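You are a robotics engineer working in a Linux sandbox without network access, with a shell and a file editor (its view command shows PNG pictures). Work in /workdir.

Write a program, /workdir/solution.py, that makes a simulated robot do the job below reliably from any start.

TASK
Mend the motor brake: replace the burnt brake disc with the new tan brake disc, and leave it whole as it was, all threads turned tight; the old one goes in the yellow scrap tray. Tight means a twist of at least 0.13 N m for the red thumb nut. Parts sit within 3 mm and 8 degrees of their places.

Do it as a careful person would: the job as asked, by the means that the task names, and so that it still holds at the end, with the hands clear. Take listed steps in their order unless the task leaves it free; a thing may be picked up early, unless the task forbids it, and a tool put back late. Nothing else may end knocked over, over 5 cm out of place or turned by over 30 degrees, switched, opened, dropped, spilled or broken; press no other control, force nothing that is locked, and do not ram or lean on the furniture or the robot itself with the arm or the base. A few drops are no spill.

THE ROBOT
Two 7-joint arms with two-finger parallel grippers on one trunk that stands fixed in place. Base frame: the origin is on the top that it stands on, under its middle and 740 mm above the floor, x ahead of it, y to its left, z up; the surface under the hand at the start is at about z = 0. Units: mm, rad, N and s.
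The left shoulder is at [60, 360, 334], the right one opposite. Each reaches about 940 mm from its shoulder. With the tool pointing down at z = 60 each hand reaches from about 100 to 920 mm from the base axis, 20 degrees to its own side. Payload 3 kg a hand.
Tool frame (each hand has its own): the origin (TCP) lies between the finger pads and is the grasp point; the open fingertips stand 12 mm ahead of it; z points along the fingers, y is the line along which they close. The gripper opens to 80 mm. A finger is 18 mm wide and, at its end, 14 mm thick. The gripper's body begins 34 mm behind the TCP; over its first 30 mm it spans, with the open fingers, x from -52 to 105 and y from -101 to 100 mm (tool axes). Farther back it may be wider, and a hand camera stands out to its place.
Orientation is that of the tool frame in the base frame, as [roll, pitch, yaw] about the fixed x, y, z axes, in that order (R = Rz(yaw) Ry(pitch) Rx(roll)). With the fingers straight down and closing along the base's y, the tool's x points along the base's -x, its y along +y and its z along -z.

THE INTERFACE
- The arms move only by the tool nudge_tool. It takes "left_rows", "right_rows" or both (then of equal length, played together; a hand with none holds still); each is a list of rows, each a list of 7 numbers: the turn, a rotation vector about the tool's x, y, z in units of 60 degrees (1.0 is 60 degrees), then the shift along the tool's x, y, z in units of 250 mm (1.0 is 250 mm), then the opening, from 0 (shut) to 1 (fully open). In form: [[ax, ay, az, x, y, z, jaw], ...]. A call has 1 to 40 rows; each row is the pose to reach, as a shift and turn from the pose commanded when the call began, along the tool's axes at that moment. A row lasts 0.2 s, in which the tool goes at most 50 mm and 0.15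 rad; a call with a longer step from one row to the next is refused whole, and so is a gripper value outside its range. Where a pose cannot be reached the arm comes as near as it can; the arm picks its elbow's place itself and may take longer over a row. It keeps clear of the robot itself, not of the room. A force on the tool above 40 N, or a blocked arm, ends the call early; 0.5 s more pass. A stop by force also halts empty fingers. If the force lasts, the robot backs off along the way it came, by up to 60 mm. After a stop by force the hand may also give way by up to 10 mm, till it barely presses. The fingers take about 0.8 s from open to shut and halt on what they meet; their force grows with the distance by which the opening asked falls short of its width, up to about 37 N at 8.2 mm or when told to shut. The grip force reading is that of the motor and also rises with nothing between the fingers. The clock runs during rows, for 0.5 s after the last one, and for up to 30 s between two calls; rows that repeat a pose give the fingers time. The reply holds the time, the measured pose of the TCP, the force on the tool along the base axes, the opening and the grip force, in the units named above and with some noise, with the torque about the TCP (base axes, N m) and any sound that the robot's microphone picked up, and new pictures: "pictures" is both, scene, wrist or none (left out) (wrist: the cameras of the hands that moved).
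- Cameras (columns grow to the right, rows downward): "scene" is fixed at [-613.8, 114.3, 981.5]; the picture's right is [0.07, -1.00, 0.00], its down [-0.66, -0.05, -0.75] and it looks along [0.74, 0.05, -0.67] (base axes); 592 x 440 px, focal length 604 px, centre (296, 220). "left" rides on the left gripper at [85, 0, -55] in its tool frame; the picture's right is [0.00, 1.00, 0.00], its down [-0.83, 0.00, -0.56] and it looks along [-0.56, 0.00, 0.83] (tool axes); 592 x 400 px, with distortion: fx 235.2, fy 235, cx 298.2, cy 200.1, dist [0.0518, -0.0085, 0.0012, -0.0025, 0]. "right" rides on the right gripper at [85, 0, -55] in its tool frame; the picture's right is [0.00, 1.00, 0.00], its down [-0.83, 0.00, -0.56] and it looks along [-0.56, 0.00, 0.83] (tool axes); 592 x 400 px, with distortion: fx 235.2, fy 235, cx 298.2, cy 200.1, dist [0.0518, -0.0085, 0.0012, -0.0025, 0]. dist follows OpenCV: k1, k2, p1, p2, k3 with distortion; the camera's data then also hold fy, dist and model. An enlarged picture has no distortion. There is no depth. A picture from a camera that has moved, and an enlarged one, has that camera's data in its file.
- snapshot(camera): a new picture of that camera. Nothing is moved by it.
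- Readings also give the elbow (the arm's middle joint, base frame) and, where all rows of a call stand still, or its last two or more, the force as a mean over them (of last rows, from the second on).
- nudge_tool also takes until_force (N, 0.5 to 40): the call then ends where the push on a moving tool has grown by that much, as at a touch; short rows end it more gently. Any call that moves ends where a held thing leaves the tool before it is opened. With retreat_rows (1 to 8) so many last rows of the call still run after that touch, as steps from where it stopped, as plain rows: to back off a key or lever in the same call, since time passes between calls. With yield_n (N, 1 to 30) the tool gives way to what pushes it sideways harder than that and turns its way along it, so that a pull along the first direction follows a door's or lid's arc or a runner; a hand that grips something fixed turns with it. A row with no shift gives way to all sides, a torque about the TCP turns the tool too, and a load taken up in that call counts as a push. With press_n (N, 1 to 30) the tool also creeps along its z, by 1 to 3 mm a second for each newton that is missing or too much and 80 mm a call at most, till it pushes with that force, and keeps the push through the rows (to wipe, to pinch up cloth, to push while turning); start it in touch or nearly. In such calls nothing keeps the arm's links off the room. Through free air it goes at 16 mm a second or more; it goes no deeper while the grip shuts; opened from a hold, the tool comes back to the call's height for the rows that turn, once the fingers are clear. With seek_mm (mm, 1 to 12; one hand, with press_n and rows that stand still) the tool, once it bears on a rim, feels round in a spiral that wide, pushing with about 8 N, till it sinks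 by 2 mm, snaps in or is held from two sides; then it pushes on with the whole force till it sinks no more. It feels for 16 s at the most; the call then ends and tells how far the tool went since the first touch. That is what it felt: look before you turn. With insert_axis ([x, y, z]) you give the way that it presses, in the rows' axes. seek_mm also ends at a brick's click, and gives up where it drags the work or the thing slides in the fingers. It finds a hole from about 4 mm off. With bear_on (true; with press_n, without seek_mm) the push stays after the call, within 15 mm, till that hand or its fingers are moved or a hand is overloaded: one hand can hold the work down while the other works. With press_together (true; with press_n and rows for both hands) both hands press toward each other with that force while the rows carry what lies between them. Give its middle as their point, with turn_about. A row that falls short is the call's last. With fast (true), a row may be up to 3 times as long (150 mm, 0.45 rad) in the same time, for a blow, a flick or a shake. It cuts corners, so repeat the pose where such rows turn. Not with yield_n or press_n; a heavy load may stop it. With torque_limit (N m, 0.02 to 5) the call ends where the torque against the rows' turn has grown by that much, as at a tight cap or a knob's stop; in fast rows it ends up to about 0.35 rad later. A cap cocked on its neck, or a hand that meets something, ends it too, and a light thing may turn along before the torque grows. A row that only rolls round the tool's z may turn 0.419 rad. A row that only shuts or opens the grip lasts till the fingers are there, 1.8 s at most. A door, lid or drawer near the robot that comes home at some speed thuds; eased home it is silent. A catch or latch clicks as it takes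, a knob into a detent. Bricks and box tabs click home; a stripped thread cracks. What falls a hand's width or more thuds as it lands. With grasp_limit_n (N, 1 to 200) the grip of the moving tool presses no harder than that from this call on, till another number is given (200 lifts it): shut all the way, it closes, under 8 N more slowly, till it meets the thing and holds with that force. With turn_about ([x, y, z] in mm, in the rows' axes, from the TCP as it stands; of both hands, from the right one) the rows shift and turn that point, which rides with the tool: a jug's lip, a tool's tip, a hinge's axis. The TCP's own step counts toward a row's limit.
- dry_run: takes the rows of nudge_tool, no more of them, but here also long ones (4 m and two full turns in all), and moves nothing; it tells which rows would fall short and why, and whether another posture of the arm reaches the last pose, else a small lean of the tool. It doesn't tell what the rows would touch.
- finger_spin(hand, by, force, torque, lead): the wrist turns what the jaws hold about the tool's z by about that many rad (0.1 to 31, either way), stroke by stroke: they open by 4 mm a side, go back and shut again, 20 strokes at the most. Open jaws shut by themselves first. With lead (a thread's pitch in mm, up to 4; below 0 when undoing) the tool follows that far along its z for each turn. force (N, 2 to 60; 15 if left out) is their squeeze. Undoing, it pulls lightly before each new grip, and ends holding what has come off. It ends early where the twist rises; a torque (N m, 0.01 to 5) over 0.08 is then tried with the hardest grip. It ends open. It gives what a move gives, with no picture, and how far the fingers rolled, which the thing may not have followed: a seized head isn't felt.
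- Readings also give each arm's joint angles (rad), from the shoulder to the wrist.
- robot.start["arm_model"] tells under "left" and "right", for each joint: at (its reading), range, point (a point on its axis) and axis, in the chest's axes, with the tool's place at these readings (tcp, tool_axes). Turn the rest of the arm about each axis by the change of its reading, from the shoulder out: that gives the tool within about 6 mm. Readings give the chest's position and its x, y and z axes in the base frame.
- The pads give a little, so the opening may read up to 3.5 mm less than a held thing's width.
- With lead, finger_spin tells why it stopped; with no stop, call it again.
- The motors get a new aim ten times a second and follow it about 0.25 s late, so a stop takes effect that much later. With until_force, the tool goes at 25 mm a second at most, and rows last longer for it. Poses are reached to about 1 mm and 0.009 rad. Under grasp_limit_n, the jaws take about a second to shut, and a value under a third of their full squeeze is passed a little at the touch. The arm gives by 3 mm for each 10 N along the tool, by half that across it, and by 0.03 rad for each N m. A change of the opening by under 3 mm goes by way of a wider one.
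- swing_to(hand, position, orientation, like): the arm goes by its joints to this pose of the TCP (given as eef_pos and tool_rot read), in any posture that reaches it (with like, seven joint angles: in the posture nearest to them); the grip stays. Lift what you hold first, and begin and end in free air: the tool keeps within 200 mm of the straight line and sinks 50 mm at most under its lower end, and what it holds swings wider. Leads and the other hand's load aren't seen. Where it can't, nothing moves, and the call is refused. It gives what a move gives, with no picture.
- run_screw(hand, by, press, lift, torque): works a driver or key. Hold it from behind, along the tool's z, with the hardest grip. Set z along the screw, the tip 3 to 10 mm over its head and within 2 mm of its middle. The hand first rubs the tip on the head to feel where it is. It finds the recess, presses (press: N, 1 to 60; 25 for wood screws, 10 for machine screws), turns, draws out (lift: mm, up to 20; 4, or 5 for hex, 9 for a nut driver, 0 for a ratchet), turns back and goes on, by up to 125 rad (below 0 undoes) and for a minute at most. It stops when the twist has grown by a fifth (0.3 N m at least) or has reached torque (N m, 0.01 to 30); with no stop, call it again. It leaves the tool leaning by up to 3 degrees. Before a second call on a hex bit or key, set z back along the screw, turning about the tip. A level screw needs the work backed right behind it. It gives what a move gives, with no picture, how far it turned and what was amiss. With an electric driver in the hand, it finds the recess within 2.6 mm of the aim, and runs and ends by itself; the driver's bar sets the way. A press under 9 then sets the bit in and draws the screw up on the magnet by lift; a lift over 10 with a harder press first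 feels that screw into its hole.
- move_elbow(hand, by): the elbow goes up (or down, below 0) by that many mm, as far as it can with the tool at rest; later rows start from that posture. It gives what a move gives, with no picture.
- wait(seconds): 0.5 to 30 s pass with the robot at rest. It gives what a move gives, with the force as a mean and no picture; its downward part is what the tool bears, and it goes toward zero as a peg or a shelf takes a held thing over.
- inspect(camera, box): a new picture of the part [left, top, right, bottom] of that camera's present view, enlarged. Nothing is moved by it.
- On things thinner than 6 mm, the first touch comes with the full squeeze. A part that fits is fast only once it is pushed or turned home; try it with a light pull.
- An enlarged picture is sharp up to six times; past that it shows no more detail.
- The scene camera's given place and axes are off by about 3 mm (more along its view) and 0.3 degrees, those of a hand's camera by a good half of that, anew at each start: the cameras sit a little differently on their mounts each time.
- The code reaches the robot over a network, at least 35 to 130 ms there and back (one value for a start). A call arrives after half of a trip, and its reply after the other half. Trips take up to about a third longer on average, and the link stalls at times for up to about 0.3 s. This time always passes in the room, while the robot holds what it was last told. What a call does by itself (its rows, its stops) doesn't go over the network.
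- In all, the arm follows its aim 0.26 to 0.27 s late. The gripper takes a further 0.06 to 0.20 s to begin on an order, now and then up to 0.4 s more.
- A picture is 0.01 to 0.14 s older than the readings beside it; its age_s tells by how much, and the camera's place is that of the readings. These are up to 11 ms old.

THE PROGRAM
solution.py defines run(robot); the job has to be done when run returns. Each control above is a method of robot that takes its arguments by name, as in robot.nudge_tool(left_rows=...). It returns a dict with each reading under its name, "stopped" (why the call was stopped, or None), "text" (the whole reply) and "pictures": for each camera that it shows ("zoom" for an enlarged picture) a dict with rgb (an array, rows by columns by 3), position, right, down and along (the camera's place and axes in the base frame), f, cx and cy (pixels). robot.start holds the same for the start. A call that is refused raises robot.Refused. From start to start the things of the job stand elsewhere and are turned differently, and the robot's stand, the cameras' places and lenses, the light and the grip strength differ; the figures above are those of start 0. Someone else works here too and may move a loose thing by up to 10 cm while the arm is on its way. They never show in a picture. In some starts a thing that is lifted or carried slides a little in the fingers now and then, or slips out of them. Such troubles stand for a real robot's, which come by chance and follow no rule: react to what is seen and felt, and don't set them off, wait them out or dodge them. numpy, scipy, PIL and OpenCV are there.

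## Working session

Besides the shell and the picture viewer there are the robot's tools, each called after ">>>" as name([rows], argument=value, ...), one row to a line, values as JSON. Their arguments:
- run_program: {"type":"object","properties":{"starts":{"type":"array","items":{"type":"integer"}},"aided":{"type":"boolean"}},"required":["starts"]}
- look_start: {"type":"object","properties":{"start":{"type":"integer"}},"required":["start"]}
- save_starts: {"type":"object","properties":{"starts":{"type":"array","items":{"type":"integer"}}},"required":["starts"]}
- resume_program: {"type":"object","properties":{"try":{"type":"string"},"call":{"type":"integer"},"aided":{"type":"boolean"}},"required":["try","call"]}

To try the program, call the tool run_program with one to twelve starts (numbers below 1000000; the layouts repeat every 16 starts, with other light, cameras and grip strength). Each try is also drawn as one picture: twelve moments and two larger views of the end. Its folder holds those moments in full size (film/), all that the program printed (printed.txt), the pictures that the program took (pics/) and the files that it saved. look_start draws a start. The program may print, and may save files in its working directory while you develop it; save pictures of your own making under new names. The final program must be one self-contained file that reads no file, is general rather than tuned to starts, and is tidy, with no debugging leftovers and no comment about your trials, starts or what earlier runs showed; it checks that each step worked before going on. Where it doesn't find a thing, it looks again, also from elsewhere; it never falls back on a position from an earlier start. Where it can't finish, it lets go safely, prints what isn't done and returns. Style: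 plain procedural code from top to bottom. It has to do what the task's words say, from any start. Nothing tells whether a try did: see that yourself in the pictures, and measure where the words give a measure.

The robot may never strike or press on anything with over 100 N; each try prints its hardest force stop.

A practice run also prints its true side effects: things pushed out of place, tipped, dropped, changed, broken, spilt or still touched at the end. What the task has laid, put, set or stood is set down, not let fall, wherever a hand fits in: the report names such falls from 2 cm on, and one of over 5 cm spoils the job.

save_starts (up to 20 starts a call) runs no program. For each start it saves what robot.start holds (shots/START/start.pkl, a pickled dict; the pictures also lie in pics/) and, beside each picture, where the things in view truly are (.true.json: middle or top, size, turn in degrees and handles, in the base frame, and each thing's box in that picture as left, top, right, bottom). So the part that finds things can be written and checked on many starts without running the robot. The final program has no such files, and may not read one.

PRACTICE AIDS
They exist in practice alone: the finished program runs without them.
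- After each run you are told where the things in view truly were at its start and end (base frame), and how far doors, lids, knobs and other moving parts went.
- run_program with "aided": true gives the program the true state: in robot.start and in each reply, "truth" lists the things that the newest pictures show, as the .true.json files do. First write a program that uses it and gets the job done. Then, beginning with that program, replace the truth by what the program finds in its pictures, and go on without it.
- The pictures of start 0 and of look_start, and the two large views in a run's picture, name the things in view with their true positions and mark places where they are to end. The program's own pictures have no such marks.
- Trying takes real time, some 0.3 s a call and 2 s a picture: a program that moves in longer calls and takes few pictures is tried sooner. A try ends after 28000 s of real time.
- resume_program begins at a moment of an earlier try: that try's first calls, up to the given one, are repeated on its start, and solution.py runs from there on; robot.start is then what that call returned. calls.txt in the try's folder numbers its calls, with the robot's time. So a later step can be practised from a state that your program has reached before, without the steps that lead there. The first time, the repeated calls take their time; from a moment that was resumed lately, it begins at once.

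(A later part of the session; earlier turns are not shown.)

>>> run_program(starts=[2,3,4,8,10,11,12,14,15], aided=true)

```text
start 2: the program ran to its end; ended at 2018 s after 1418 calls; force stops 1, the hardest at 40 N; side effects: none; picture: runs/027_start2/film.png
truly, at the start (base frame, mm): tan brake disc middle [177.0, 133.0, 10.0], turned 14.0 degrees; brake cover middle [293.0, 187.0, 112.0], turned -135.0 degrees; brk scrap top [202.0, -4.0, 4.0], turned -135.0 degrees; leaflet middle [589.0, 151.0, 133.0], turned -129.0 degrees
truly, at the end (base frame, mm): tan brake disc middle [293.0, 188.0, 87.0], turned 45.0 degrees; pressure plate middle [302.0, 179.0, 94.0], turned -135.0 degrees; red thumb nut middle [328.0, 153.0, 98.0], turned 112.0 degrees; red thumb nut middle [306.0, 235.0, 98.0], turned -110.0 degrees; red thumb nut middle [246.0, 175.0, 98.0], turned -161.0 degrees; code wheel middle [330.0, 55.0, 9.0], turned -40.0 degrees; brake cover middle [402.0, -119.0, 40.0], turned -137.0 degrees; burnt brake disc middle [205.0, -4.0, 13.0], turned -124.0 degrees; brk scrap top [202.0, -4.0, 4.0], turned -135.0 degrees; wing nut middle [356.0, -16.0, 10.0], turned -147.0 degrees; leaflet middle [589.0, 151.0, 133.0], turned -129.0 degrees; yellow scrap tray middle [202.0, -4.0, 15.0], turned -135.0 degrees
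Not done: tighten nut 1

start 3: the program ran to its end; ended at 597 s after 318 calls; force stops 1, the hardest at 40 N; side effects: none; picture: runs/027_start3/film.png
truly, at the start (base frame, mm): tan brake disc middle [167.0, 204.0, 10.0], turned 75.0 degrees; brake cover middle [223.0, 117.0, 112.0], turned -135.0 degrees; brk scrap top [131.0, -74.0, 4.0], turned -135.0 degrees; leaflet middle [523.0, 116.0, 133.0], turned -139.0 degrees
truly, at the end (base frame, mm): tan brake disc middle [167.0, 204.0, 10.0], turned 75.0 degrees; pressure plate middle [397.0, -180.0, 9.0], turned -128.0 degrees; red thumb nut middle [286.0, 241.0, 7.0], turned 113.0 degrees; red thumb nut middle [278.0, 305.0, 7.0], turned -58.0 degrees; red thumb nut middle [88.0, 133.0, 7.0], turned 77.0 degrees; code wheel middle [278.0, -38.0, 9.0], turned -120.0 degrees; brake cover middle [420.0, 286.0, 40.0], turned -135.0 degrees; burnt brake disc middle [154.0, -34.0, 27.0], turned -99.0 degrees; brk scrap top [131.0, -74.0, 4.0], turned -135.0 degrees; yellow scrap tray middle [131.0, -74.0, 15.0], turned -135.0 degrees; wing nut middle [285.0, -87.0, 10.0], turned -147.0 degrees; leaflet middle [523.0, 116.0, 133.0], turned -139.0 degrees
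Not done: put the burnt disc in the tray

start 4: the program ran to its end; ended at 71 s after 365 calls; force stops 0; side effects: none; picture: runs/027_start4/film.png
truly, at the start (base frame, mm): tan brake disc middle [288.0, 318.0, 10.0], turned 154.0 degrees; brake cover middle [293.0, 187.0, 112.0], turned -135.0 degrees; brk scrap top [88.0, 135.0, 4.0], turned 87.0 degrees; leaflet middle [705.0, 84.0, 133.0], turned -138.0 degrees
truly, at the end (base frame, mm): tan brake disc middle [288.0, 318.0, 10.0], turned 154.0 degrees; brake cover middle [294.0, 188.0, 113.0], turned -131.0 degrees; brk scrap top [88.0, 135.0, 4.0], turned 87.0 degrees; yellow scrap tray middle [88.0, 135.0, 15.0], turned 87.0 degrees; leaflet middle [705.0, 84.0, 133.0], turned -138.0 degrees
Not done: take off the cover

start 8: the program ran to its end; ended at 2011 s after 1482 calls; force stops 0; side effects: none; picture: runs/027_start8/film.png
truly, at the start (base frame, mm): tan brake disc middle [165.0, 152.0, 10.0], turned -172.0 degrees; brake cover middle [293.0, 187.0, 112.0], turned -135.0 degrees; brk scrap top [202.0, -4.0, 4.0], turned -135.0 degrees; leaflet middle [694.0, 206.0, 133.0], turned -137.0 degrees; wing nut middle [356.0, -16.0, 10.0], turned -147.0 degrees
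truly, at the end (base frame, mm): tan brake disc middle [293.0, 188.0, 87.0], turned -135.0 degrees; pressure plate middle [302.0, 179.0, 94.0], turned -135.0 degrees; red thumb nut middle [328.0, 153.0, 98.0], turned 101.0 degrees; red thumb nut middle [306.0, 235.0, 98.0], turned -23.0 degrees; red thumb nut middle [246.0, 175.0, 98.0], turned -113.0 degrees; code wheel middle [421.0, 106.0, 9.0], turned -36.0 degrees; brake cover middle [458.0, -72.0, 40.0], turned -136.0 degrees; burnt brake disc middle [199.0, -3.0, 14.0], turned -124.0 degrees; brk scrap top [202.0, -4.0, 4.0], turned -135.0 degrees; wing nut middle [356.0, -16.0, 10.0], turned -147.0 degrees; yellow scrap tray middle [202.0, -4.0, 15.0], turned -135.0 degrees; leaflet middle [694.0, 206.0, 133.0], turned -137.0 degrees
Not done: tighten nut 1

start 10: the program ran to its end; ended at 1895 s after 1405 calls; force stops 2, the hardest at 40 N; side effects: none; picture: runs/027_start10/film.png
truly, at the start (base frame, mm): tan brake disc middle [74.0, 201.0, 10.0], turned 17.0 degrees; brake cover middle [223.0, 117.0, 112.0], turned -135.0 degrees; brk scrap top [131.0, -74.0, 4.0], turned -135.0 degrees; leaflet middle [560.0, -37.0, 133.0], turned -138.0 degrees
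truly, at the end (base frame, mm): tan brake disc middle [223.0, 117.0, 87.0], turned 44.0 degrees; pressure plate middle [232.0, 108.0, 94.0], turned -135.0 degrees; red thumb nut middle [257.0, 82.0, 98.0], turned 123.0 degrees; red thumb nut middle [235.0, 164.0, 98.0], turned -95.0 degrees; red thumb nut middle [175.0, 104.0, 98.0], turned -127.0 degrees; code wheel middle [313.0, -11.0, 9.0], turned -92.0 degrees; brake cover middle [512.0, 219.0, 40.0], turned -135.0 degrees; burnt brake disc middle [130.0, -77.0, 14.0], turned -89.0 degrees; brk scrap top [131.0, -74.0, 4.0], turned -135.0 degrees; wing nut middle [285.0, -87.0, 10.0], turned -147.0 degrees; yellow scrap tray middle [131.0, -74.0, 15.0], turned -135.0 degrees; leaflet middle [560.0, -37.0, 133.0], turned -138.0 degrees
Not done: tighten nut 1

start 11: the program ran to its end; ended at 1965 s after 1449 calls; force stops 1, the hardest at 40 N; side effects: none; picture: runs/027_start11/film.png
truly, at the start (base frame, mm): tan brake disc middle [98.0, 140.0, 10.0], turned 27.0 degrees; brake cover middle [223.0, 117.0, 112.0], turned -135.0 degrees; brk scrap top [164.0, -28.0, 4.0], turned 140.0 degrees; leaflet middle [600.0, 63.0, 133.0], turned -142.0 degrees
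truly, at the end (base frame, mm): tan brake disc middle [223.0, 117.0, 87.0], turned 45.0 degrees; pressure plate middle [231.0, 109.0, 94.0], turned -135.0 degrees; red thumb nut middle [257.0, 82.0, 98.0], turned 125.0 degrees; red thumb nut middle [235.0, 164.0, 98.0], turned -101.0 degrees; red thumb nut middle [175.0, 104.0, 98.0], turned -155.0 degrees; code wheel middle [376.0, 98.0, 9.0], turned -50.0 degrees; brake cover middle [493.0, 245.0, 40.0], turned -135.0 degrees; burnt brake disc middle [165.0, -28.0, 14.0], turned -114.0 degrees; brk scrap top [164.0, -28.0, 4.0], turned 140.0 degrees; yellow scrap tray middle [164.0, -28.0, 15.0], turned 140.0 degrees; wing nut middle [285.0, -87.0, 10.0], turned -147.0 degrees; leaflet middle [600.0, 63.0, 133.0], turned -142.0 degrees
Not done: tighten nut 1

start 12: the program ran to its end; ended at 1931 s after 1419 calls; force stops 1, the hardest at 40 N; side effects: none; picture: runs/027_start12/film.png
truly, at the start (base frame, mm): tan brake disc middle [4.0, 173.0, 10.0], turned 74.0 degrees; brake cover middle [223.0, 117.0, 112.0], turned -135.0 degrees; brk scrap top [131.0, -74.0, 4.0], turned -135.0 degrees; leaflet middle [524.0, 154.0, 133.0], turned -133.0 degrees
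truly, at the end (base frame, mm): tan brake disc middle [223.0, 117.0, 87.0], turned 45.0 degrees; pressure plate middle [232.0, 109.0, 94.0], turned -135.0 degrees; red thumb nut middle [257.0, 82.0, 98.0], turned 115.0 degrees; red thumb nut middle [235.0, 164.0, 98.0], turned -175.0 degrees; red thumb nut middle [175.0, 104.0, 98.0], turned 160.0 degrees; code wheel middle [277.0, -28.0, 9.0], turned -104.0 degrees; brake cover middle [403.0, -153.0, 40.0], turned -135.0 degrees; burnt brake disc middle [131.0, -71.0, 14.0], turned -89.0 degrees; brk scrap top [131.0, -74.0, 4.0], turned -135.0 degrees; yellow scrap tray middle [131.0, -74.0, 15.0], turned -135.0 degrees; leaflet middle [524.0, 154.0, 133.0], turned -133.0 degrees
Not done: tighten nut 1

start 14: the program ran to its end; ended at 1932 s after 1411 calls; force stops 0; side effects: none; picture: runs/027_start14/film.png
truly, at the start (base frame, mm): tan brake disc middle [19.0, 165.0, 10.0], turned 80.0 degrees; brake cover middle [223.0, 117.0, 112.0], turned -135.0 degrees; brk scrap top [131.0, -74.0, 4.0], turned -135.0 degrees; leaflet middle [526.0, 49.0, 133.0], turned -120.0 degrees; wing nut middle [285.0, -87.0, 10.0], turned -147.0 degrees
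truly, at the end (base frame, mm): tan brake disc middle [223.0, 117.0, 87.0], turned 45.0 degrees; pressure plate middle [232.0, 109.0, 94.0], turned -135.0 degrees; red thumb nut middle [257.0, 82.0, 98.0], turned -173.0 degrees; red thumb nut middle [235.0, 164.0, 98.0], turned -159.0 degrees; red thumb nut middle [175.0, 104.0, 98.0], turned -157.0 degrees; code wheel middle [313.0, -10.0, 9.0], turned 173.0 degrees; brake cover middle [430.0, 285.0, 40.0], turned -136.0 degrees; burnt brake disc middle [140.0, -68.0, 14.0], turned -92.0 degrees; brk scrap top [131.0, -74.0, 4.0], turned -135.0 degrees; wing nut middle [285.0, -87.0, 10.0], turned -147.0 degrees; leaflet middle [526.0, 49.0, 133.0], turned -120.0 degrees; yellow scrap tray middle [131.0, -74.0, 15.0], turned -135.0 degrees
Not done: tighten nut 1

start 15: the program ran to its end; ended at 670 s after 571 calls; force stops 0; side effects: none; picture: runs/027_start15/film.png
truly, at the start (base frame, mm): tan brake disc middle [167.0, 199.0, 10.0], turned -157.0 degrees; brake cover middle [223.0, 117.0, 112.0], turned -135.0 degrees; brk scrap top [131.0, -74.0, 4.0], turned -135.0 degrees; leaflet middle [621.0, 229.0, 133.0], turned -145.0 degrees
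truly, at the end (base frame, mm): tan brake disc middle [167.0, 199.0, 10.0], turned -157.0 degrees; pressure plate middle [359.0, 254.0, 9.0], turned -121.0 degrees; red thumb nut middle [288.0, -10.0, 7.0], turned -96.0 degrees; red thumb nut middle [331.0, 26.0, 7.0], turned -75.0 degrees; code wheel middle [377.0, 80.0, 9.0], turned -147.0 degrees; brake cover middle [449.0, -92.0, 40.0], turned -137.0 degrees; burnt brake disc middle [134.0, -77.0, 14.0], turned -90.0 degrees; brk scrap top [131.0, -74.0, 4.0], turned -135.0 degrees; yellow scrap tray middle [131.0, -74.0, 15.0], turned -135.0 degrees; leaflet middle [621.0, 229.0, 133.0], turned -145.0 degrees
Not done: fit the new disc
```

```bash
cd /workdir; wc dev/main.py; cat dev/main.py | sed -n 1,520p
```

```text
 1060  6142 48026 dev/main.py
"""Mend the motor brake with the right arm and its hand camera.

Lengths are in mm and angles in rad. A hand pose is [x, y, z, yaw, lean]: yaw is
the way the hand camera faces, lean tips the hand away from the camera's side.
A part's place is [x, y, z, yaw], taken at the middle of its underside.
"""
import cv2
import numpy as np
from scipy.optimize import least_squares
from scipy.spatial.transform import Rotation

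UP = np.array([0.0, 0.0, 1.0])
THIRD = 2 * np.pi / 3
STUD_RADIUS = 49.0
NUTS = ["nut 1", "nut 2", "nut 3"]
STROKE = 1.66  # the widest turn of a nut that keeps the fingers off the plate's boss
THREAD = 6.2  # how far a nut rises till it is free; its pitch is 1
TWIST = 0.2  # N m, for the nuts
LEANS = (0, 0.12, -0.12, 0.24, -0.24, 0.36, -0.36, 0.5, -0.5)
CELL = 3.0
GRID = np.stack(np.meshgrid(np.arange(-200, 900, CELL), np.arange(-550, 700, CELL), indexing="ij"), -1)
# Where the hand camera looks straight down on the bench: x, y, z and yaw.
LOOKOUTS = [(300, -120, 520, 0.8), (380, 80, 500, 0.7), (250, 80, 520, 1.2), (185, 135, 500, 1.35)]

now = {}  # the newest readings
world = {}  # what has been measured so far
solids = {}  # what the hand has to keep clear of, by name
places = {}  # where each loose part was last seen or put
seats = {}  # where each part belongs
held = {}  # the part in the hand, and its pose in the tool frame


# ---------------------------------------------------------------- geometry

def wrap(angle, period=2 * np.pi):
    return (angle + period / 2) % period - period / 2


def turn(axis, angle):
    return Rotation.from_euler(axis, angle).as_matrix()


def heading(angle):
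    return np.array([np.cos(angle), np.sin(angle), 0.0])


def tool_axes(yaw, lean):
    return turn("z", yaw) @ np.diag([-1.0, 1.0, -1.0]) @ turn("y", lean)


def ring(radius, low, high, shade, at=(0, 0, 0)):
    """The outline of a round step: points, outward normals, its two heights, its inner shade."""
    normals = np.array([heading(a) for a in np.arange(64) * np.pi / 32])
    return radius * normals + at, normals, low, high, shade


def triangle(inradius, low, high, shade):
    sides = [turn("z", THIRD * (k + 0.5)) for k in range(3)]
    points = np.array([side @ [inradius, t, 0] for side in sides for t in np.linspace(-42, 42, 28)])
    return points, np.repeat([side[:, 0] for side in sides], 28, axis=0), low, high, shade


# seat: its underside when fitted; entry: its underside where it meets the fit; grip: the TCP over its
# underside; width: where it is gripped; opening: of the jaws round it; period: its symmetry, if its
# turn matters; probe: the opening with which its height is felt, and the level that the fingertips meet.
PARTS = {
    "cover": dict(radius=68, height=79, seat=72, entry=78, grip=72, width=34, opening=60, period=None,
                  probe=(0, 79), outline=[ring(67.5, 0, 59, "warm"), ring(16.8, 61, 78.3, "dark")]),
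    "wheel": dict(radius=24, height=17, seat=108, entry=121, grip=15.5, width=21, opening=36, period=None,
                  probe=(0, 17), outline=[ring(23.85, 0, 1.8, "warm"), ring(10.85, 1.8, 16.1, "light")]),
    "nut": dict(radius=10, height=14, seat=91, entry=104, grip=14.5, width=19, opening=27, period=None,
                probe=(0, 14), outline=[ring(9.75, 2.3, 12.3, "red")]),
    "plate": dict(radius=58, height=17, seat=86, entry=104, grip=18, width=46, opening=56, period=THIRD,
                  probe=(56, 5), outline=[triangle(33.5, 0, 4.6, "warm")]),
    "disc": dict(radius=28, height=19, seat=78, entry=121, grip=21, width=25, opening=38, period=np.pi / 2,
                 probe=(38, 8), outline=[ring(27.95, 0, 7.6, "warm"), ring(13, 18.6, 18.6, "cool")]),
}
PARTS["burnt"] = dict(PARTS["disc"], outline=[ring(27.95, 0, 7.6, "dark")])


def kind_of(name):
    return name.split()[0]


def on_brake(name):
    return name in places and places[name][2] > 40


def in_tray(point):
    return gap(np.array([*point[:2], 0]), world["tray"]) < 0


# ---------------------------------------------------------------- pictures

def camera_frame(picture):
    """The camera's place and axes, with the measured error of its mount taken out."""
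    axes = np.column_stack([picture["right"], picture["down"], picture["along"]])
    fix = world["mount"]
    return picture["position"] + axes @ fix[:3], axes @ Rotation.from_rotvec(fix[3:]).as_matrix()


def project(picture, points):
    eye, axes = camera_frame(picture)
    d = (points - eye) @ axes
    x, y = np.moveaxis(d[..., :2] / np.maximum(d[..., 2:], 1.0), -1, 0).clip(-2, 2)
    if "dist" in picture:
        k1, k2, p1, p2, k3 = picture["dist"]
        r2 = x * x + y * y
        gain = 1 + r2 * (k1 + r2 * (k2 + r2 * k3))
        x, y = x * gain + 2 * p1 * x * y + p2 * (r2 + 2 * x * x), y * gain + p1 * (r2 + 2 * y * y) + 2 * p2 * x * y
    return np.stack([picture["f"] * x + picture["cx"], picture.get("fy", picture["f"]) * y + picture["cy"]], -1)


def shade_of(picture, shade):
    """One number for each pixel that grows with the named shade."""
    if shade not in picture:
        r, g, b = cv2.GaussianBlur(picture["rgb"].astype(np.float32), (0, 0), 0.8).transpose(2, 0, 1)
        warm, light = (r - b) / (r + b + 30), np.log(r + g + b + 60) / 3
        picture.update(warm=warm, cool=-warm, light=light, dark=-light, red=(r - g) / (r + g + 30))
    return picture[shade]


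def sample(picture, shade, pixels):
    pixels = pixels.astype(np.float32)
    return cv2.remap(shade_of(picture, shade), pixels[..., 0], pixels[..., 1], cv2.INTER_LINEAR, borderValue=np.nan)


def plan_view(picture, z):
    """What the picture shows on the level z, as maps over GRID."""
    pixels = project(picture, np.dstack([GRID, np.full(GRID.shape[:2], z)]))
    warm, red, light = (sample(picture, shade, pixels) for shade in ("warm", "red", "light"))
    blue = np.percentile(picture["warm"], 15)
    bench = warm < 0.5 * blue
    other = np.isfinite(warm) & ~bench
    return dict(bench=bench, other=other, light=np.nan_to_num(light), red=red > 0.22,
                warm=(warm > 0.08) & (red < 0.22), grey=other & (warm < 0.08))


def around(layer, inner, outer):
    """The mean of a map over a ring about each cell."""
    steps = np.arange(-int(outer / CELL), int(outer / CELL) + 1) * CELL
    distance = np.hypot(*np.meshgrid(steps, steps))
    kernel = ((distance >= inner) & (distance <= outer)).astype(np.float32)
    return cv2.filter2D(layer.astype(np.float32), -1, kernel / kernel.sum(), borderType=cv2.BORDER_CONSTANT)


def likeness(kind, picture):
    """A map of how well a thing of this kind on the bench, or the fitted cover, explains the picture."""
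    if kind in ("cover", "brake"):
        v = plan_view(picture, 59 + (PARTS["cover"]["seat"] if kind == "brake" else 0))
        knob = np.clip(10 * (around(v["light"], 32, 60) - around(v["light"], 0, 14)), 0, 1)
        return around(v["other"], 30, 62) ** 4 * knob * np.clip(2.2 * around(v["bench"], 73, 84), 0, 1)
    if kind == "tray":
        v = plan_view(picture, 25)
        return around(v["warm"], 0, 62) - around(v["warm"], 95, 110)
    v = plan_view(picture, 2 if kind == "wheel" else 7)
    ground = v["bench"] | v["warm"]
    if kind == "nut":
        return (around(v["red"], 0, 8) - around(v["red"], 16, 22)) * np.clip(3 * around(ground, 18, 30), 0, 1)
    if kind == "burnt":
        darker = np.clip(8 * (around(v["light"], 33, 40) - around(v["light"], 0, 24)), 0, 1)
        return darker * around(v["other"], 0, 24) ** 2 * around(ground, 33, 40) ** 3
    if kind == "wheel":
        return around(v["grey"], 0, 21) ** 2 * np.clip(1.3 * around(v["bench"], 30, 38), 0, 1)
    if kind == "plate":
        return around(v["warm"], 18, 32) * np.clip(4 * around(v["warm"], 36, 48), 0, 1) - around(v["warm"], 64, 74)
    return (around(v["warm"], 16, 26) - 0.5 * around(v["warm"], 0, 8) - 2 * around(v["warm"], 33, 42)) \
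        * np.clip(3 * around(v["bench"], 33, 42), 0, 1)


def spot(kind, pictures, taken=()):
    """Roughly where such a thing stands, outside the taken solids; None if it does not show."""
    score = np.max([likeness(kind, picture) for picture in pictures], axis=0)
    cells = np.dstack([GRID, np.zeros(score.shape)])
    for block in [solid(solids["mast"][0], 75, 100), *taken] + [solids[name] for name in {"leaflet"} & set(solids)]:
        score[gap(cells, block) < 0] = 0
    score[(GRID[..., 0] < -60) | (world["edge"] == 0)] = 0
    score = cv2.GaussianBlur(score, (0, 0), 1.0)
    best = np.unravel_index(score.argmax(), score.shape)
    if score[best] < 0.45:
        return None
    peak = (score > 0.9 * score[best]) & (np.linalg.norm(GRID - GRID[best], axis=-1) < 25)
    return GRID[peak].mean(axis=0)


def map_bench(pictures):
    """Note where the bench is bare, and where the leaflet stands on it."""
    views = [plan_view(picture, 0) for picture in pictures]
    bare = np.any([v["bench"] for v in views], axis=0)
    covered = np.any([v["other"] for v in views], axis=0) & ~bare
    _, labels, stats, _ = cv2.connectedComponentsWithStats(
        cv2.morphologyEx(bare.astype(np.uint8), cv2.MORPH_OPEN, np.ones((3, 3))))
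    bare = labels == 1 + stats[1:, cv2.CC_STAT_AREA].argmax()
    world["room"] = CELL * cv2.distanceTransform(bare.astype(np.uint8), cv2.DIST_L2, 5)
    top = cv2.fillConvexPoly(np.zeros(bare.shape, np.uint8), cv2.convexHull(cv2.findNonZero(bare.astype(np.uint8))), 1)
    world["edge"] = CELL * cv2.distanceTransform(top, cv2.DIST_L2, 5)
    best, middle = 1.2, (np.array(bare.shape) - 1) / 2
    cells = np.stack(np.meshgrid(np.arange(520), np.arange(520), indexing="ij"), -1) - 260.0
    for yaw in np.radians(np.arange(-100, 101, 2)):
        at = (cells @ turn("z", yaw)[:2, :2].T + middle).astype(np.float32)
        free, full = (cv2.remap(m.astype(np.float32), at[..., 1], at[..., 0], cv2.INTER_LINEAR) for m in (bare, covered))
        score = (patch(free, -110, 0, 20, 400) + patch(free, -80, 224, 30, 20) / 2 + patch(free, -80, -224, 30, 20) / 2
                 + patch(full, -85, 0, 20, 410) - 1 - 4 * patch(free, 0, 0, 185, 410))
        if score.max() > best:
            best, index = score.max(), np.unravel_index(score.argmax(), score.shape)
            solids["leaflet"] = solid(GRID[0, 0] + CELL * at[index], 6, 275, yaw, (100, 215), slope=1.45)


def patch(layer, x, y, length, width):
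    """The mean of a map over a rectangle whose middle lies at x, y from each cell."""
    mean = cv2.blur(layer, (int(width / CELL) | 1, int(length / CELL) | 1))
    return np.roll(mean, (-round(x / CELL), -round(y / CELL)), axis=(0, 1))


def solid(at, radius, height, yaw=0.0, half=(0, 0), slope=None):
    """An upright block with rounded sides; with a slope, it rises from its -x side."""
    return np.array(at[:2], float), radius, height, turn("z", yaw)[:2, :2], np.array(half, float), slope


def silhouette(curve, origin, axes, eye):
    """The points of a curve that show as its edge from the eye, with their outward normals."""
    points, normals, low, high, _ = curve
    facing = np.sum((axes.T @ (eye - origin) - points) * normals, axis=1) > 0
    return origin + (points + np.outer(np.where(facing, low, high), UP)) @ axes.T, normals @ axes.T


def behind_fingers(picture, points):
    position, axes = picture["tool"]
    rays = points[:, None] + np.linspace(0, 0.9, 40)[:, None] * (camera_frame(picture)[0] - points)[:, None]
    x, y, z = np.moveaxis((rays - position) @ axes, -1, 0)
    y = np.abs(y) - picture["opening"] / 2
    return np.any((np.abs(x) < 11) & (y > -1) & (y < 17 + np.clip(-z - 8, 0, 24) / 2) & (z < 13), axis=1)


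def find_edges(picture, curve, origin, axes, reach):
    """Search across a curve for the sharpest fall of its shade: where, which way, how large, whether found."""
    points, normals = silhouette(curve, origin, axes, camera_frame(picture)[0])
    pixels = project(picture, points)
    across = (project(picture, points + 0.1 * np.cross(axes[:, 2], normals)) - pixels)[:, ::-1] * [1, -1]
    across *= np.sign(np.sum((project(picture, points + 0.1 * normals) - pixels) * across, axis=1))[:, None]
    across /= np.linalg.norm(across, axis=1)[:, None] + 1e-9
    scale = picture["f"] / np.mean((points - picture["position"]) @ picture["along"])
    steps = np.linspace(-1, 1, 61) * max(reach * scale, 3.5)
    values = sample(picture, curve[4], pixels[:, None] + steps[:, None] * across[:, None])
    fall = (values[:, :-2] - values[:, 2:]) / (steps[2] - steps[0])
    shown = np.isfinite(fall).all(axis=1) & ~behind_fingers(picture, points)
    fall = np.nan_to_num(fall)
    best, steepest = fall.argmax(axis=1), fall.max(axis=1)
    steps = steps[1:-1]
    weight = np.clip(fall - 0.6 * steepest[:, None], 0, None) * (np.abs(steps - steps[best, None]) < 2.5)
    offset = weight @ steps / (weight.sum(axis=1) + 1e-9)
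    found = shown & (steepest > 0.006) & (best > 0) & (best < len(steps) - 1)
    return pixels + offset[:, None] * across, across / scale, shown, found


def fit_outline(pictures, outline, origin, axes, spread, reach, basis=np.eye(3)):
    """Fit a pose to the edges in the pictures; return it and the share of the outline that agrees.

    spread is the expected error of the shift and the turn along the basis (0 holds one fixed).
    With six numbers more, the error of the camera's mount is fitted as well.
    """
    spread = np.array(spread, float)
    free = np.flatnonzero(spread)
    views = [(picture, curve) for picture in pictures for curve in outline]

    def pose(x):
        full = np.zeros(len(spread))
        full[free] = x * spread[free]
        if len(full) > 6:
            world["mount"] = full[6:]
        return origin + basis @ full[:3], Rotation.from_rotvec(basis @ full[3:6]).as_matrix() @ axes

    def misses(x):
        at, out = pose(x), []
        for (picture, curve), (pixels, across, _, found) in zip(views, edges):
            points = silhouette(curve, *at, camera_frame(picture)[0])[0]
            out.append(np.sum((project(picture, points) - pixels) * across, axis=1)[found])
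        return np.concatenate(out)

    def cost(x):
        miss = misses(x) / (0.15 * max(span, 1))
        return np.concatenate([0.5 * np.sign(miss) * np.sqrt(np.log1p(miss ** 2)), x])

    x = np.zeros(len(free))
    for span in (reach, reach, reach / 2, reach / 4 + 0.3, 0.9, 0.9):
        edges = [find_edges(*view, *pose(x), span) for view in views]
        x = least_squares(cost, x, max_nfev=10).x
    slack = max(0.45, 0.8 * np.linalg.norm(edges[0][1][0]))
    share = np.sum(np.abs(misses(x)) < slack) / max(sum(edge[2].sum() for edge in edges), 30)
    return (*pose(x), share)


def level_view(picture, shade, origin, axes, radius):
    """A round patch of a part's plane as seen from above, with each pixel's place as a complex number."""
    steps = np.linspace(-radius, radius, 141)
    x, y = np.meshgrid(steps, steps, indexing="ij")
    values = sample(picture, shade, project(picture, origin + np.dstack([x, y, 0 * x]) @ axes.T))
    return np.nan_to_num(values, nan=float(np.median(picture[shade]))), x + 1j * y


def square_turn(pictures, origin, axes):
    """The turn of the square hole in a disc's hub, from the directions of the edges round it."""
    total = 0
    for picture in pictures:
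        values, at = level_view(picture, "light", origin + 18 * axes[:, 2], axes, 12)
        dx, dy = np.gradient(cv2.GaussianBlur(values, (0, 0), 1.2))
        slope = (dx + 1j * dy)[(np.abs(at) > 6) & (np.abs(at) < 11)]
        total += np.sum(np.abs(slope) * np.exp(4j * np.angle(slope)))
    return np.angle(total) / 4


def plate_turn(picture, place):
    """The turn of the plate's corners, roughly."""
    values, at = level_view(picture, "warm", place[:3] + 4 * UP, np.eye(3), 58)
    return np.angle(np.sum((values * np.exp(3j * np.angle(at)))[(np.abs(at) > 36) & (np.abs(at) < 58)])) / 3


# ---------------------------------------------------------------- keeping clear

def gap(points, block):
    """How far points lie outside a solid."""
    at, radius, height, axes, half, slope = block
    local = (points[..., :2] - at) @ axes
    aside = np.linalg.norm(np.maximum(np.abs(local) - half, 0), axis=-1) - radius
    above = points[..., 2] - height
    if slope:
        above = np.maximum(above, (points[..., 2] - slope * (local[..., 0] + half[0])) / np.hypot(1, slope))
    return np.maximum(aside, above)


def lattice(xs, ys, zs):
    return np.stack(np.meshgrid(xs, ys, zs), -1).reshape(-1, 3)


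def hand_points(opening):
    """Points on the fingers, the gripper's body, its camera and the wrist, in the tool frame."""
    sides = np.array([[-1], [1]])
    body, camera = np.linspace(-101, 101, 21), np.linspace(-13, 13, 4)
    return np.concatenate([
        lattice([-9, 9], sides * (opening / 2 + np.array([0, 15])), [12, -8]),
        lattice([-10, 10], sides * (opening / 2 + 28), [-24]),
        lattice([-20, -10, 0, 10, 20], body, [-35]),
        lattice([-23, 23], body, [-47, -60, -80, -110]),
        lattice([-27, 27], body[6:15], [-47, -58]),
        lattice([-31, 31], body[6:15], [-70, -95]),
        lattice([-53, -42, -32], np.linspace(-17, 17, 5), [-45, -58, -70, -84]),
        *[lattice([x], camera, [z]) for x, z in ((75, -62), (85, -56), (95, -50), (102, -59), (108, -68))],
        lattice([40, 50, 60, 70], [0], [-75]),
        [70 * heading(a) - 150 * UP for a in np.arange(12) * np.pi / 6],
    ])


def clearance(poses, opening, skip=()):
    """For each pose, the least gap between the hand, with what it holds, and the things round it."""
    blocks = [block for name, block in solids.items() if name not in skip]
    blocks += [solid(place, PARTS[kind_of(name)]["radius"], place[2] + PARTS[kind_of(name)]["height"])
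               for name, place in places.items() if name not in skip]
    body, points = hand_points(opening), []
    if held:
        radius = PARTS[kind_of(held["name"])]["radius"]
        steps = np.linspace(-radius, radius, 2 * (radius // 10) + 3)
        underside = lattice(steps, steps, [0])
        underside *= np.minimum(1, radius / (np.linalg.norm(underside, axis=1, keepdims=True) + 1e-9))
        body = np.concatenate([held["at"] + underside @ held["axes"].T, body])
    for pose in poses:
        hand_at = pose[:3] + body @ tool_axes(*pose[3:]).T
        forearm = hand_at[-12:] - 90 * heading(bearing(pose))
        points.append(np.concatenate([hand_at, forearm]))
    return np.min([gap(np.array(points), block).min(axis=1) for block in blocks], axis=0)


def bearing(point):
    return np.arctan2(*(point[:2] - world["shoulder"])[::-1])


def in_reach(pose):
    """Whether the arm takes this pose without folding up, stretching out or running out of roll."""
    wrist = pose[:3] - 207 * tool_axes(*pose[3:])[:, 2]
    return 335 < np.linalg.norm(wrist[:2] - world["shoulder"]) < 790 and -1.8 < pose[3] - bearing(pose) < 3.4


# ---------------------------------------------------------------- moving

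def note(reply):
    now.update(reply)
    return reply


def tool():
    return np.array(now["right_eef_pos"], float), Rotation.from_euler("xyz", now["right_tool_rot"]).as_matrix()


def hand():
    position, axes = tool()
    middle = bearing(position) + 0.8
    yaw = middle + wrap(np.arctan2(-axes[0, 1], axes[1, 1]) - middle)
    return np.array([*position, yaw, np.arctan2(axes[2, 0], -axes[2, 2])])


def raised(pose, by):
    return pose + [0, 0, by, 0, 0]


def path(start, goals, step):
    poses = []
    for goal in goals:
        count = int(max(np.linalg.norm((goal - start)[:3]) / step, np.linalg.norm((goal - start)[3:]) / 0.13)) + 1
        poses += [start + (goal - start) * k / count for k in range(1, count + 1)]
        start = goal
    return poses


def rows_for(poses):
    position, axes = tool()
    rows, last = [], np.zeros(3)
    for pose in poses:
        spin = Rotation.from_matrix(axes.T @ tool_axes(*pose[3:])).as_rotvec()
        last = spin if np.linalg.norm(spin - last) < np.pi else spin * (1 - 2 * np.pi / np.linalg.norm(spin))
        rows.append([*last * 3 / np.pi, *axes.T @ (pose[:3] - position) / 250, world["opening"] / 80])
    return rows


def roll_row(angle, opening=0):
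    return [0, 0, angle * 3 / np.pi, 0, 0, 0, opening / 80]


def play(robot, rows, **options):
    """Play rows and tell whether they ran through; a part that has left the fingers is a trouble."""
    stopped = note(robot.nudge_tool(right_rows=rows, **options))["stopped"]
    if held and now["right_grip_width"] < PARTS[kind_of(held["name"])]["width"] - 6:
        name = held["name"]
        held.clear()
        raise RuntimeError(f"the {name} slipped out of the fingers")
    return not stopped


def move(robot, *goals, step=30, **options):
    poses = path(hand(), goals, step)
    return all(play(robot, rows_for(poses[k:k + 40]), **options) for k in range(0, len(poses), 40))


def set_jaws(robot, opening):
    world["opening"] = opening
    play(robot, [roll_row(0, opening)])


def ways_to(goal):
    """Ways to a pose, each as low as is safe: straight there, then with the turn made over the brake."""
    start = hand()
    if np.abs(goal - start)[[0, 1]].max() < 8 and np.abs(goal - start)[3:].max() < 0.03:
        yield [goal]
        return
    routes = [[start, goal]]
    if "cover" in seats:
        hub = seats["cover"][:2]
        yaws = np.clip([start[3], goal[3]], bearing(hub) - 1.75, bearing(hub) + 3.35)
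        routes.append([start, np.array([*hub, 0, yaws[0], start[4]]), np.array([*hub, 0, yaws[1], goal[4]]), goal])
    for route in routes:
        for z in np.arange(min(start[2], goal[2]), 460, 15):
            way = [np.array([*pose[:2], z, *pose[3:]]) for pose in route]
            way[0][2], way[-1][2] = max(z, start[2]), max(z, goal[2])
            if clearance(path(way[0], way, 20), max(world["opening"], now["right_grip_width"])).min() > 14:
                yield way + [goal]
                break


def travel(robot, way):
    """Follow a way in short legs, lifting the elbow whenever it has swung out to the side."""
    poses = path(hand(), way, 30)
    for k in range(0, len(poses), 10):
        if not play(robot, rows_for(poses[k:k + 10])):
            raise RuntimeError("the hand met something on its way")
        if abs((now["right_elbow"][:2] - world["shoulder"]) @ heading(bearing(hand()) + np.pi / 2)[:2]) > 100:
            note(robot.move_elbow(hand="right", by=120))


def approach(robot, poses, height):
    """Travel to this height over the first pose that the arm can take, and return that pose."""
    for pose in poses:
        for way in ways_to(raised(pose, height)):
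            trial = path(hand(), way + [pose], 40)
            if "every row is in reach" in robot.dry_run(right_rows=rows_for(trial[::-1 - len(trial) // 40][::-1]))["text"]:
                travel(robot, way)
                if np.linalg.norm((hand() - way[-1])[:3]) < 6:
                    return pose
                break
    raise RuntimeError("the hand cannot get there")


def free_poses(pose_at, opening, skip, leans, yaw, least=2):
    """Poses pose_at(yaw, lean) that keep clear, best first: upright, roomy and near the given yaw."""
    facing = bearing(pose_at(0, 0))
    poses = [pose_at(facing + swing, lean) for lean in leans for swing in np.arange(-1.75, 3.4, np.pi / 36)]
    poses = np.array([pose for pose in poses if in_reach(pose)])
    if not len(poses):
        return []
    room = clearance(poses, opening, skip)
    cost = 5 * np.abs(poses[:, 4] - leans[0]) + 12 / room.clip(1, 30) + 0.2 * np.abs(poses[:, 3] - yaw) \
        + 0.1 * (poses[:, 3] - facing - 0.5) ** 2
    return [poses[k] for k in np.argsort(cost) if room[k] > least]


# ---------------------------------------------------------------- looking

def keep(reply, name):
    note(reply)
    return dict(reply["pictures"][name], tool=tool(), opening=now["right_grip_width"])


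def look(robot):
    return keep(robot.snapshot(camera="right"), "right")


def zoom(robot, point, radius):
    """An enlarged picture of a ball of this radius about a point."""
    (position, axes), lens = tool(), world["lens"]
    back = axes @ lens["tool"][1].T
    view = dict(lens, position=position + back @ (lens["position"] - lens["tool"][0]),
                **{key: back @ lens[key] for key in ("right", "down", "along")})
    size = np.array(lens["rgb"].shape[1::-1])
```

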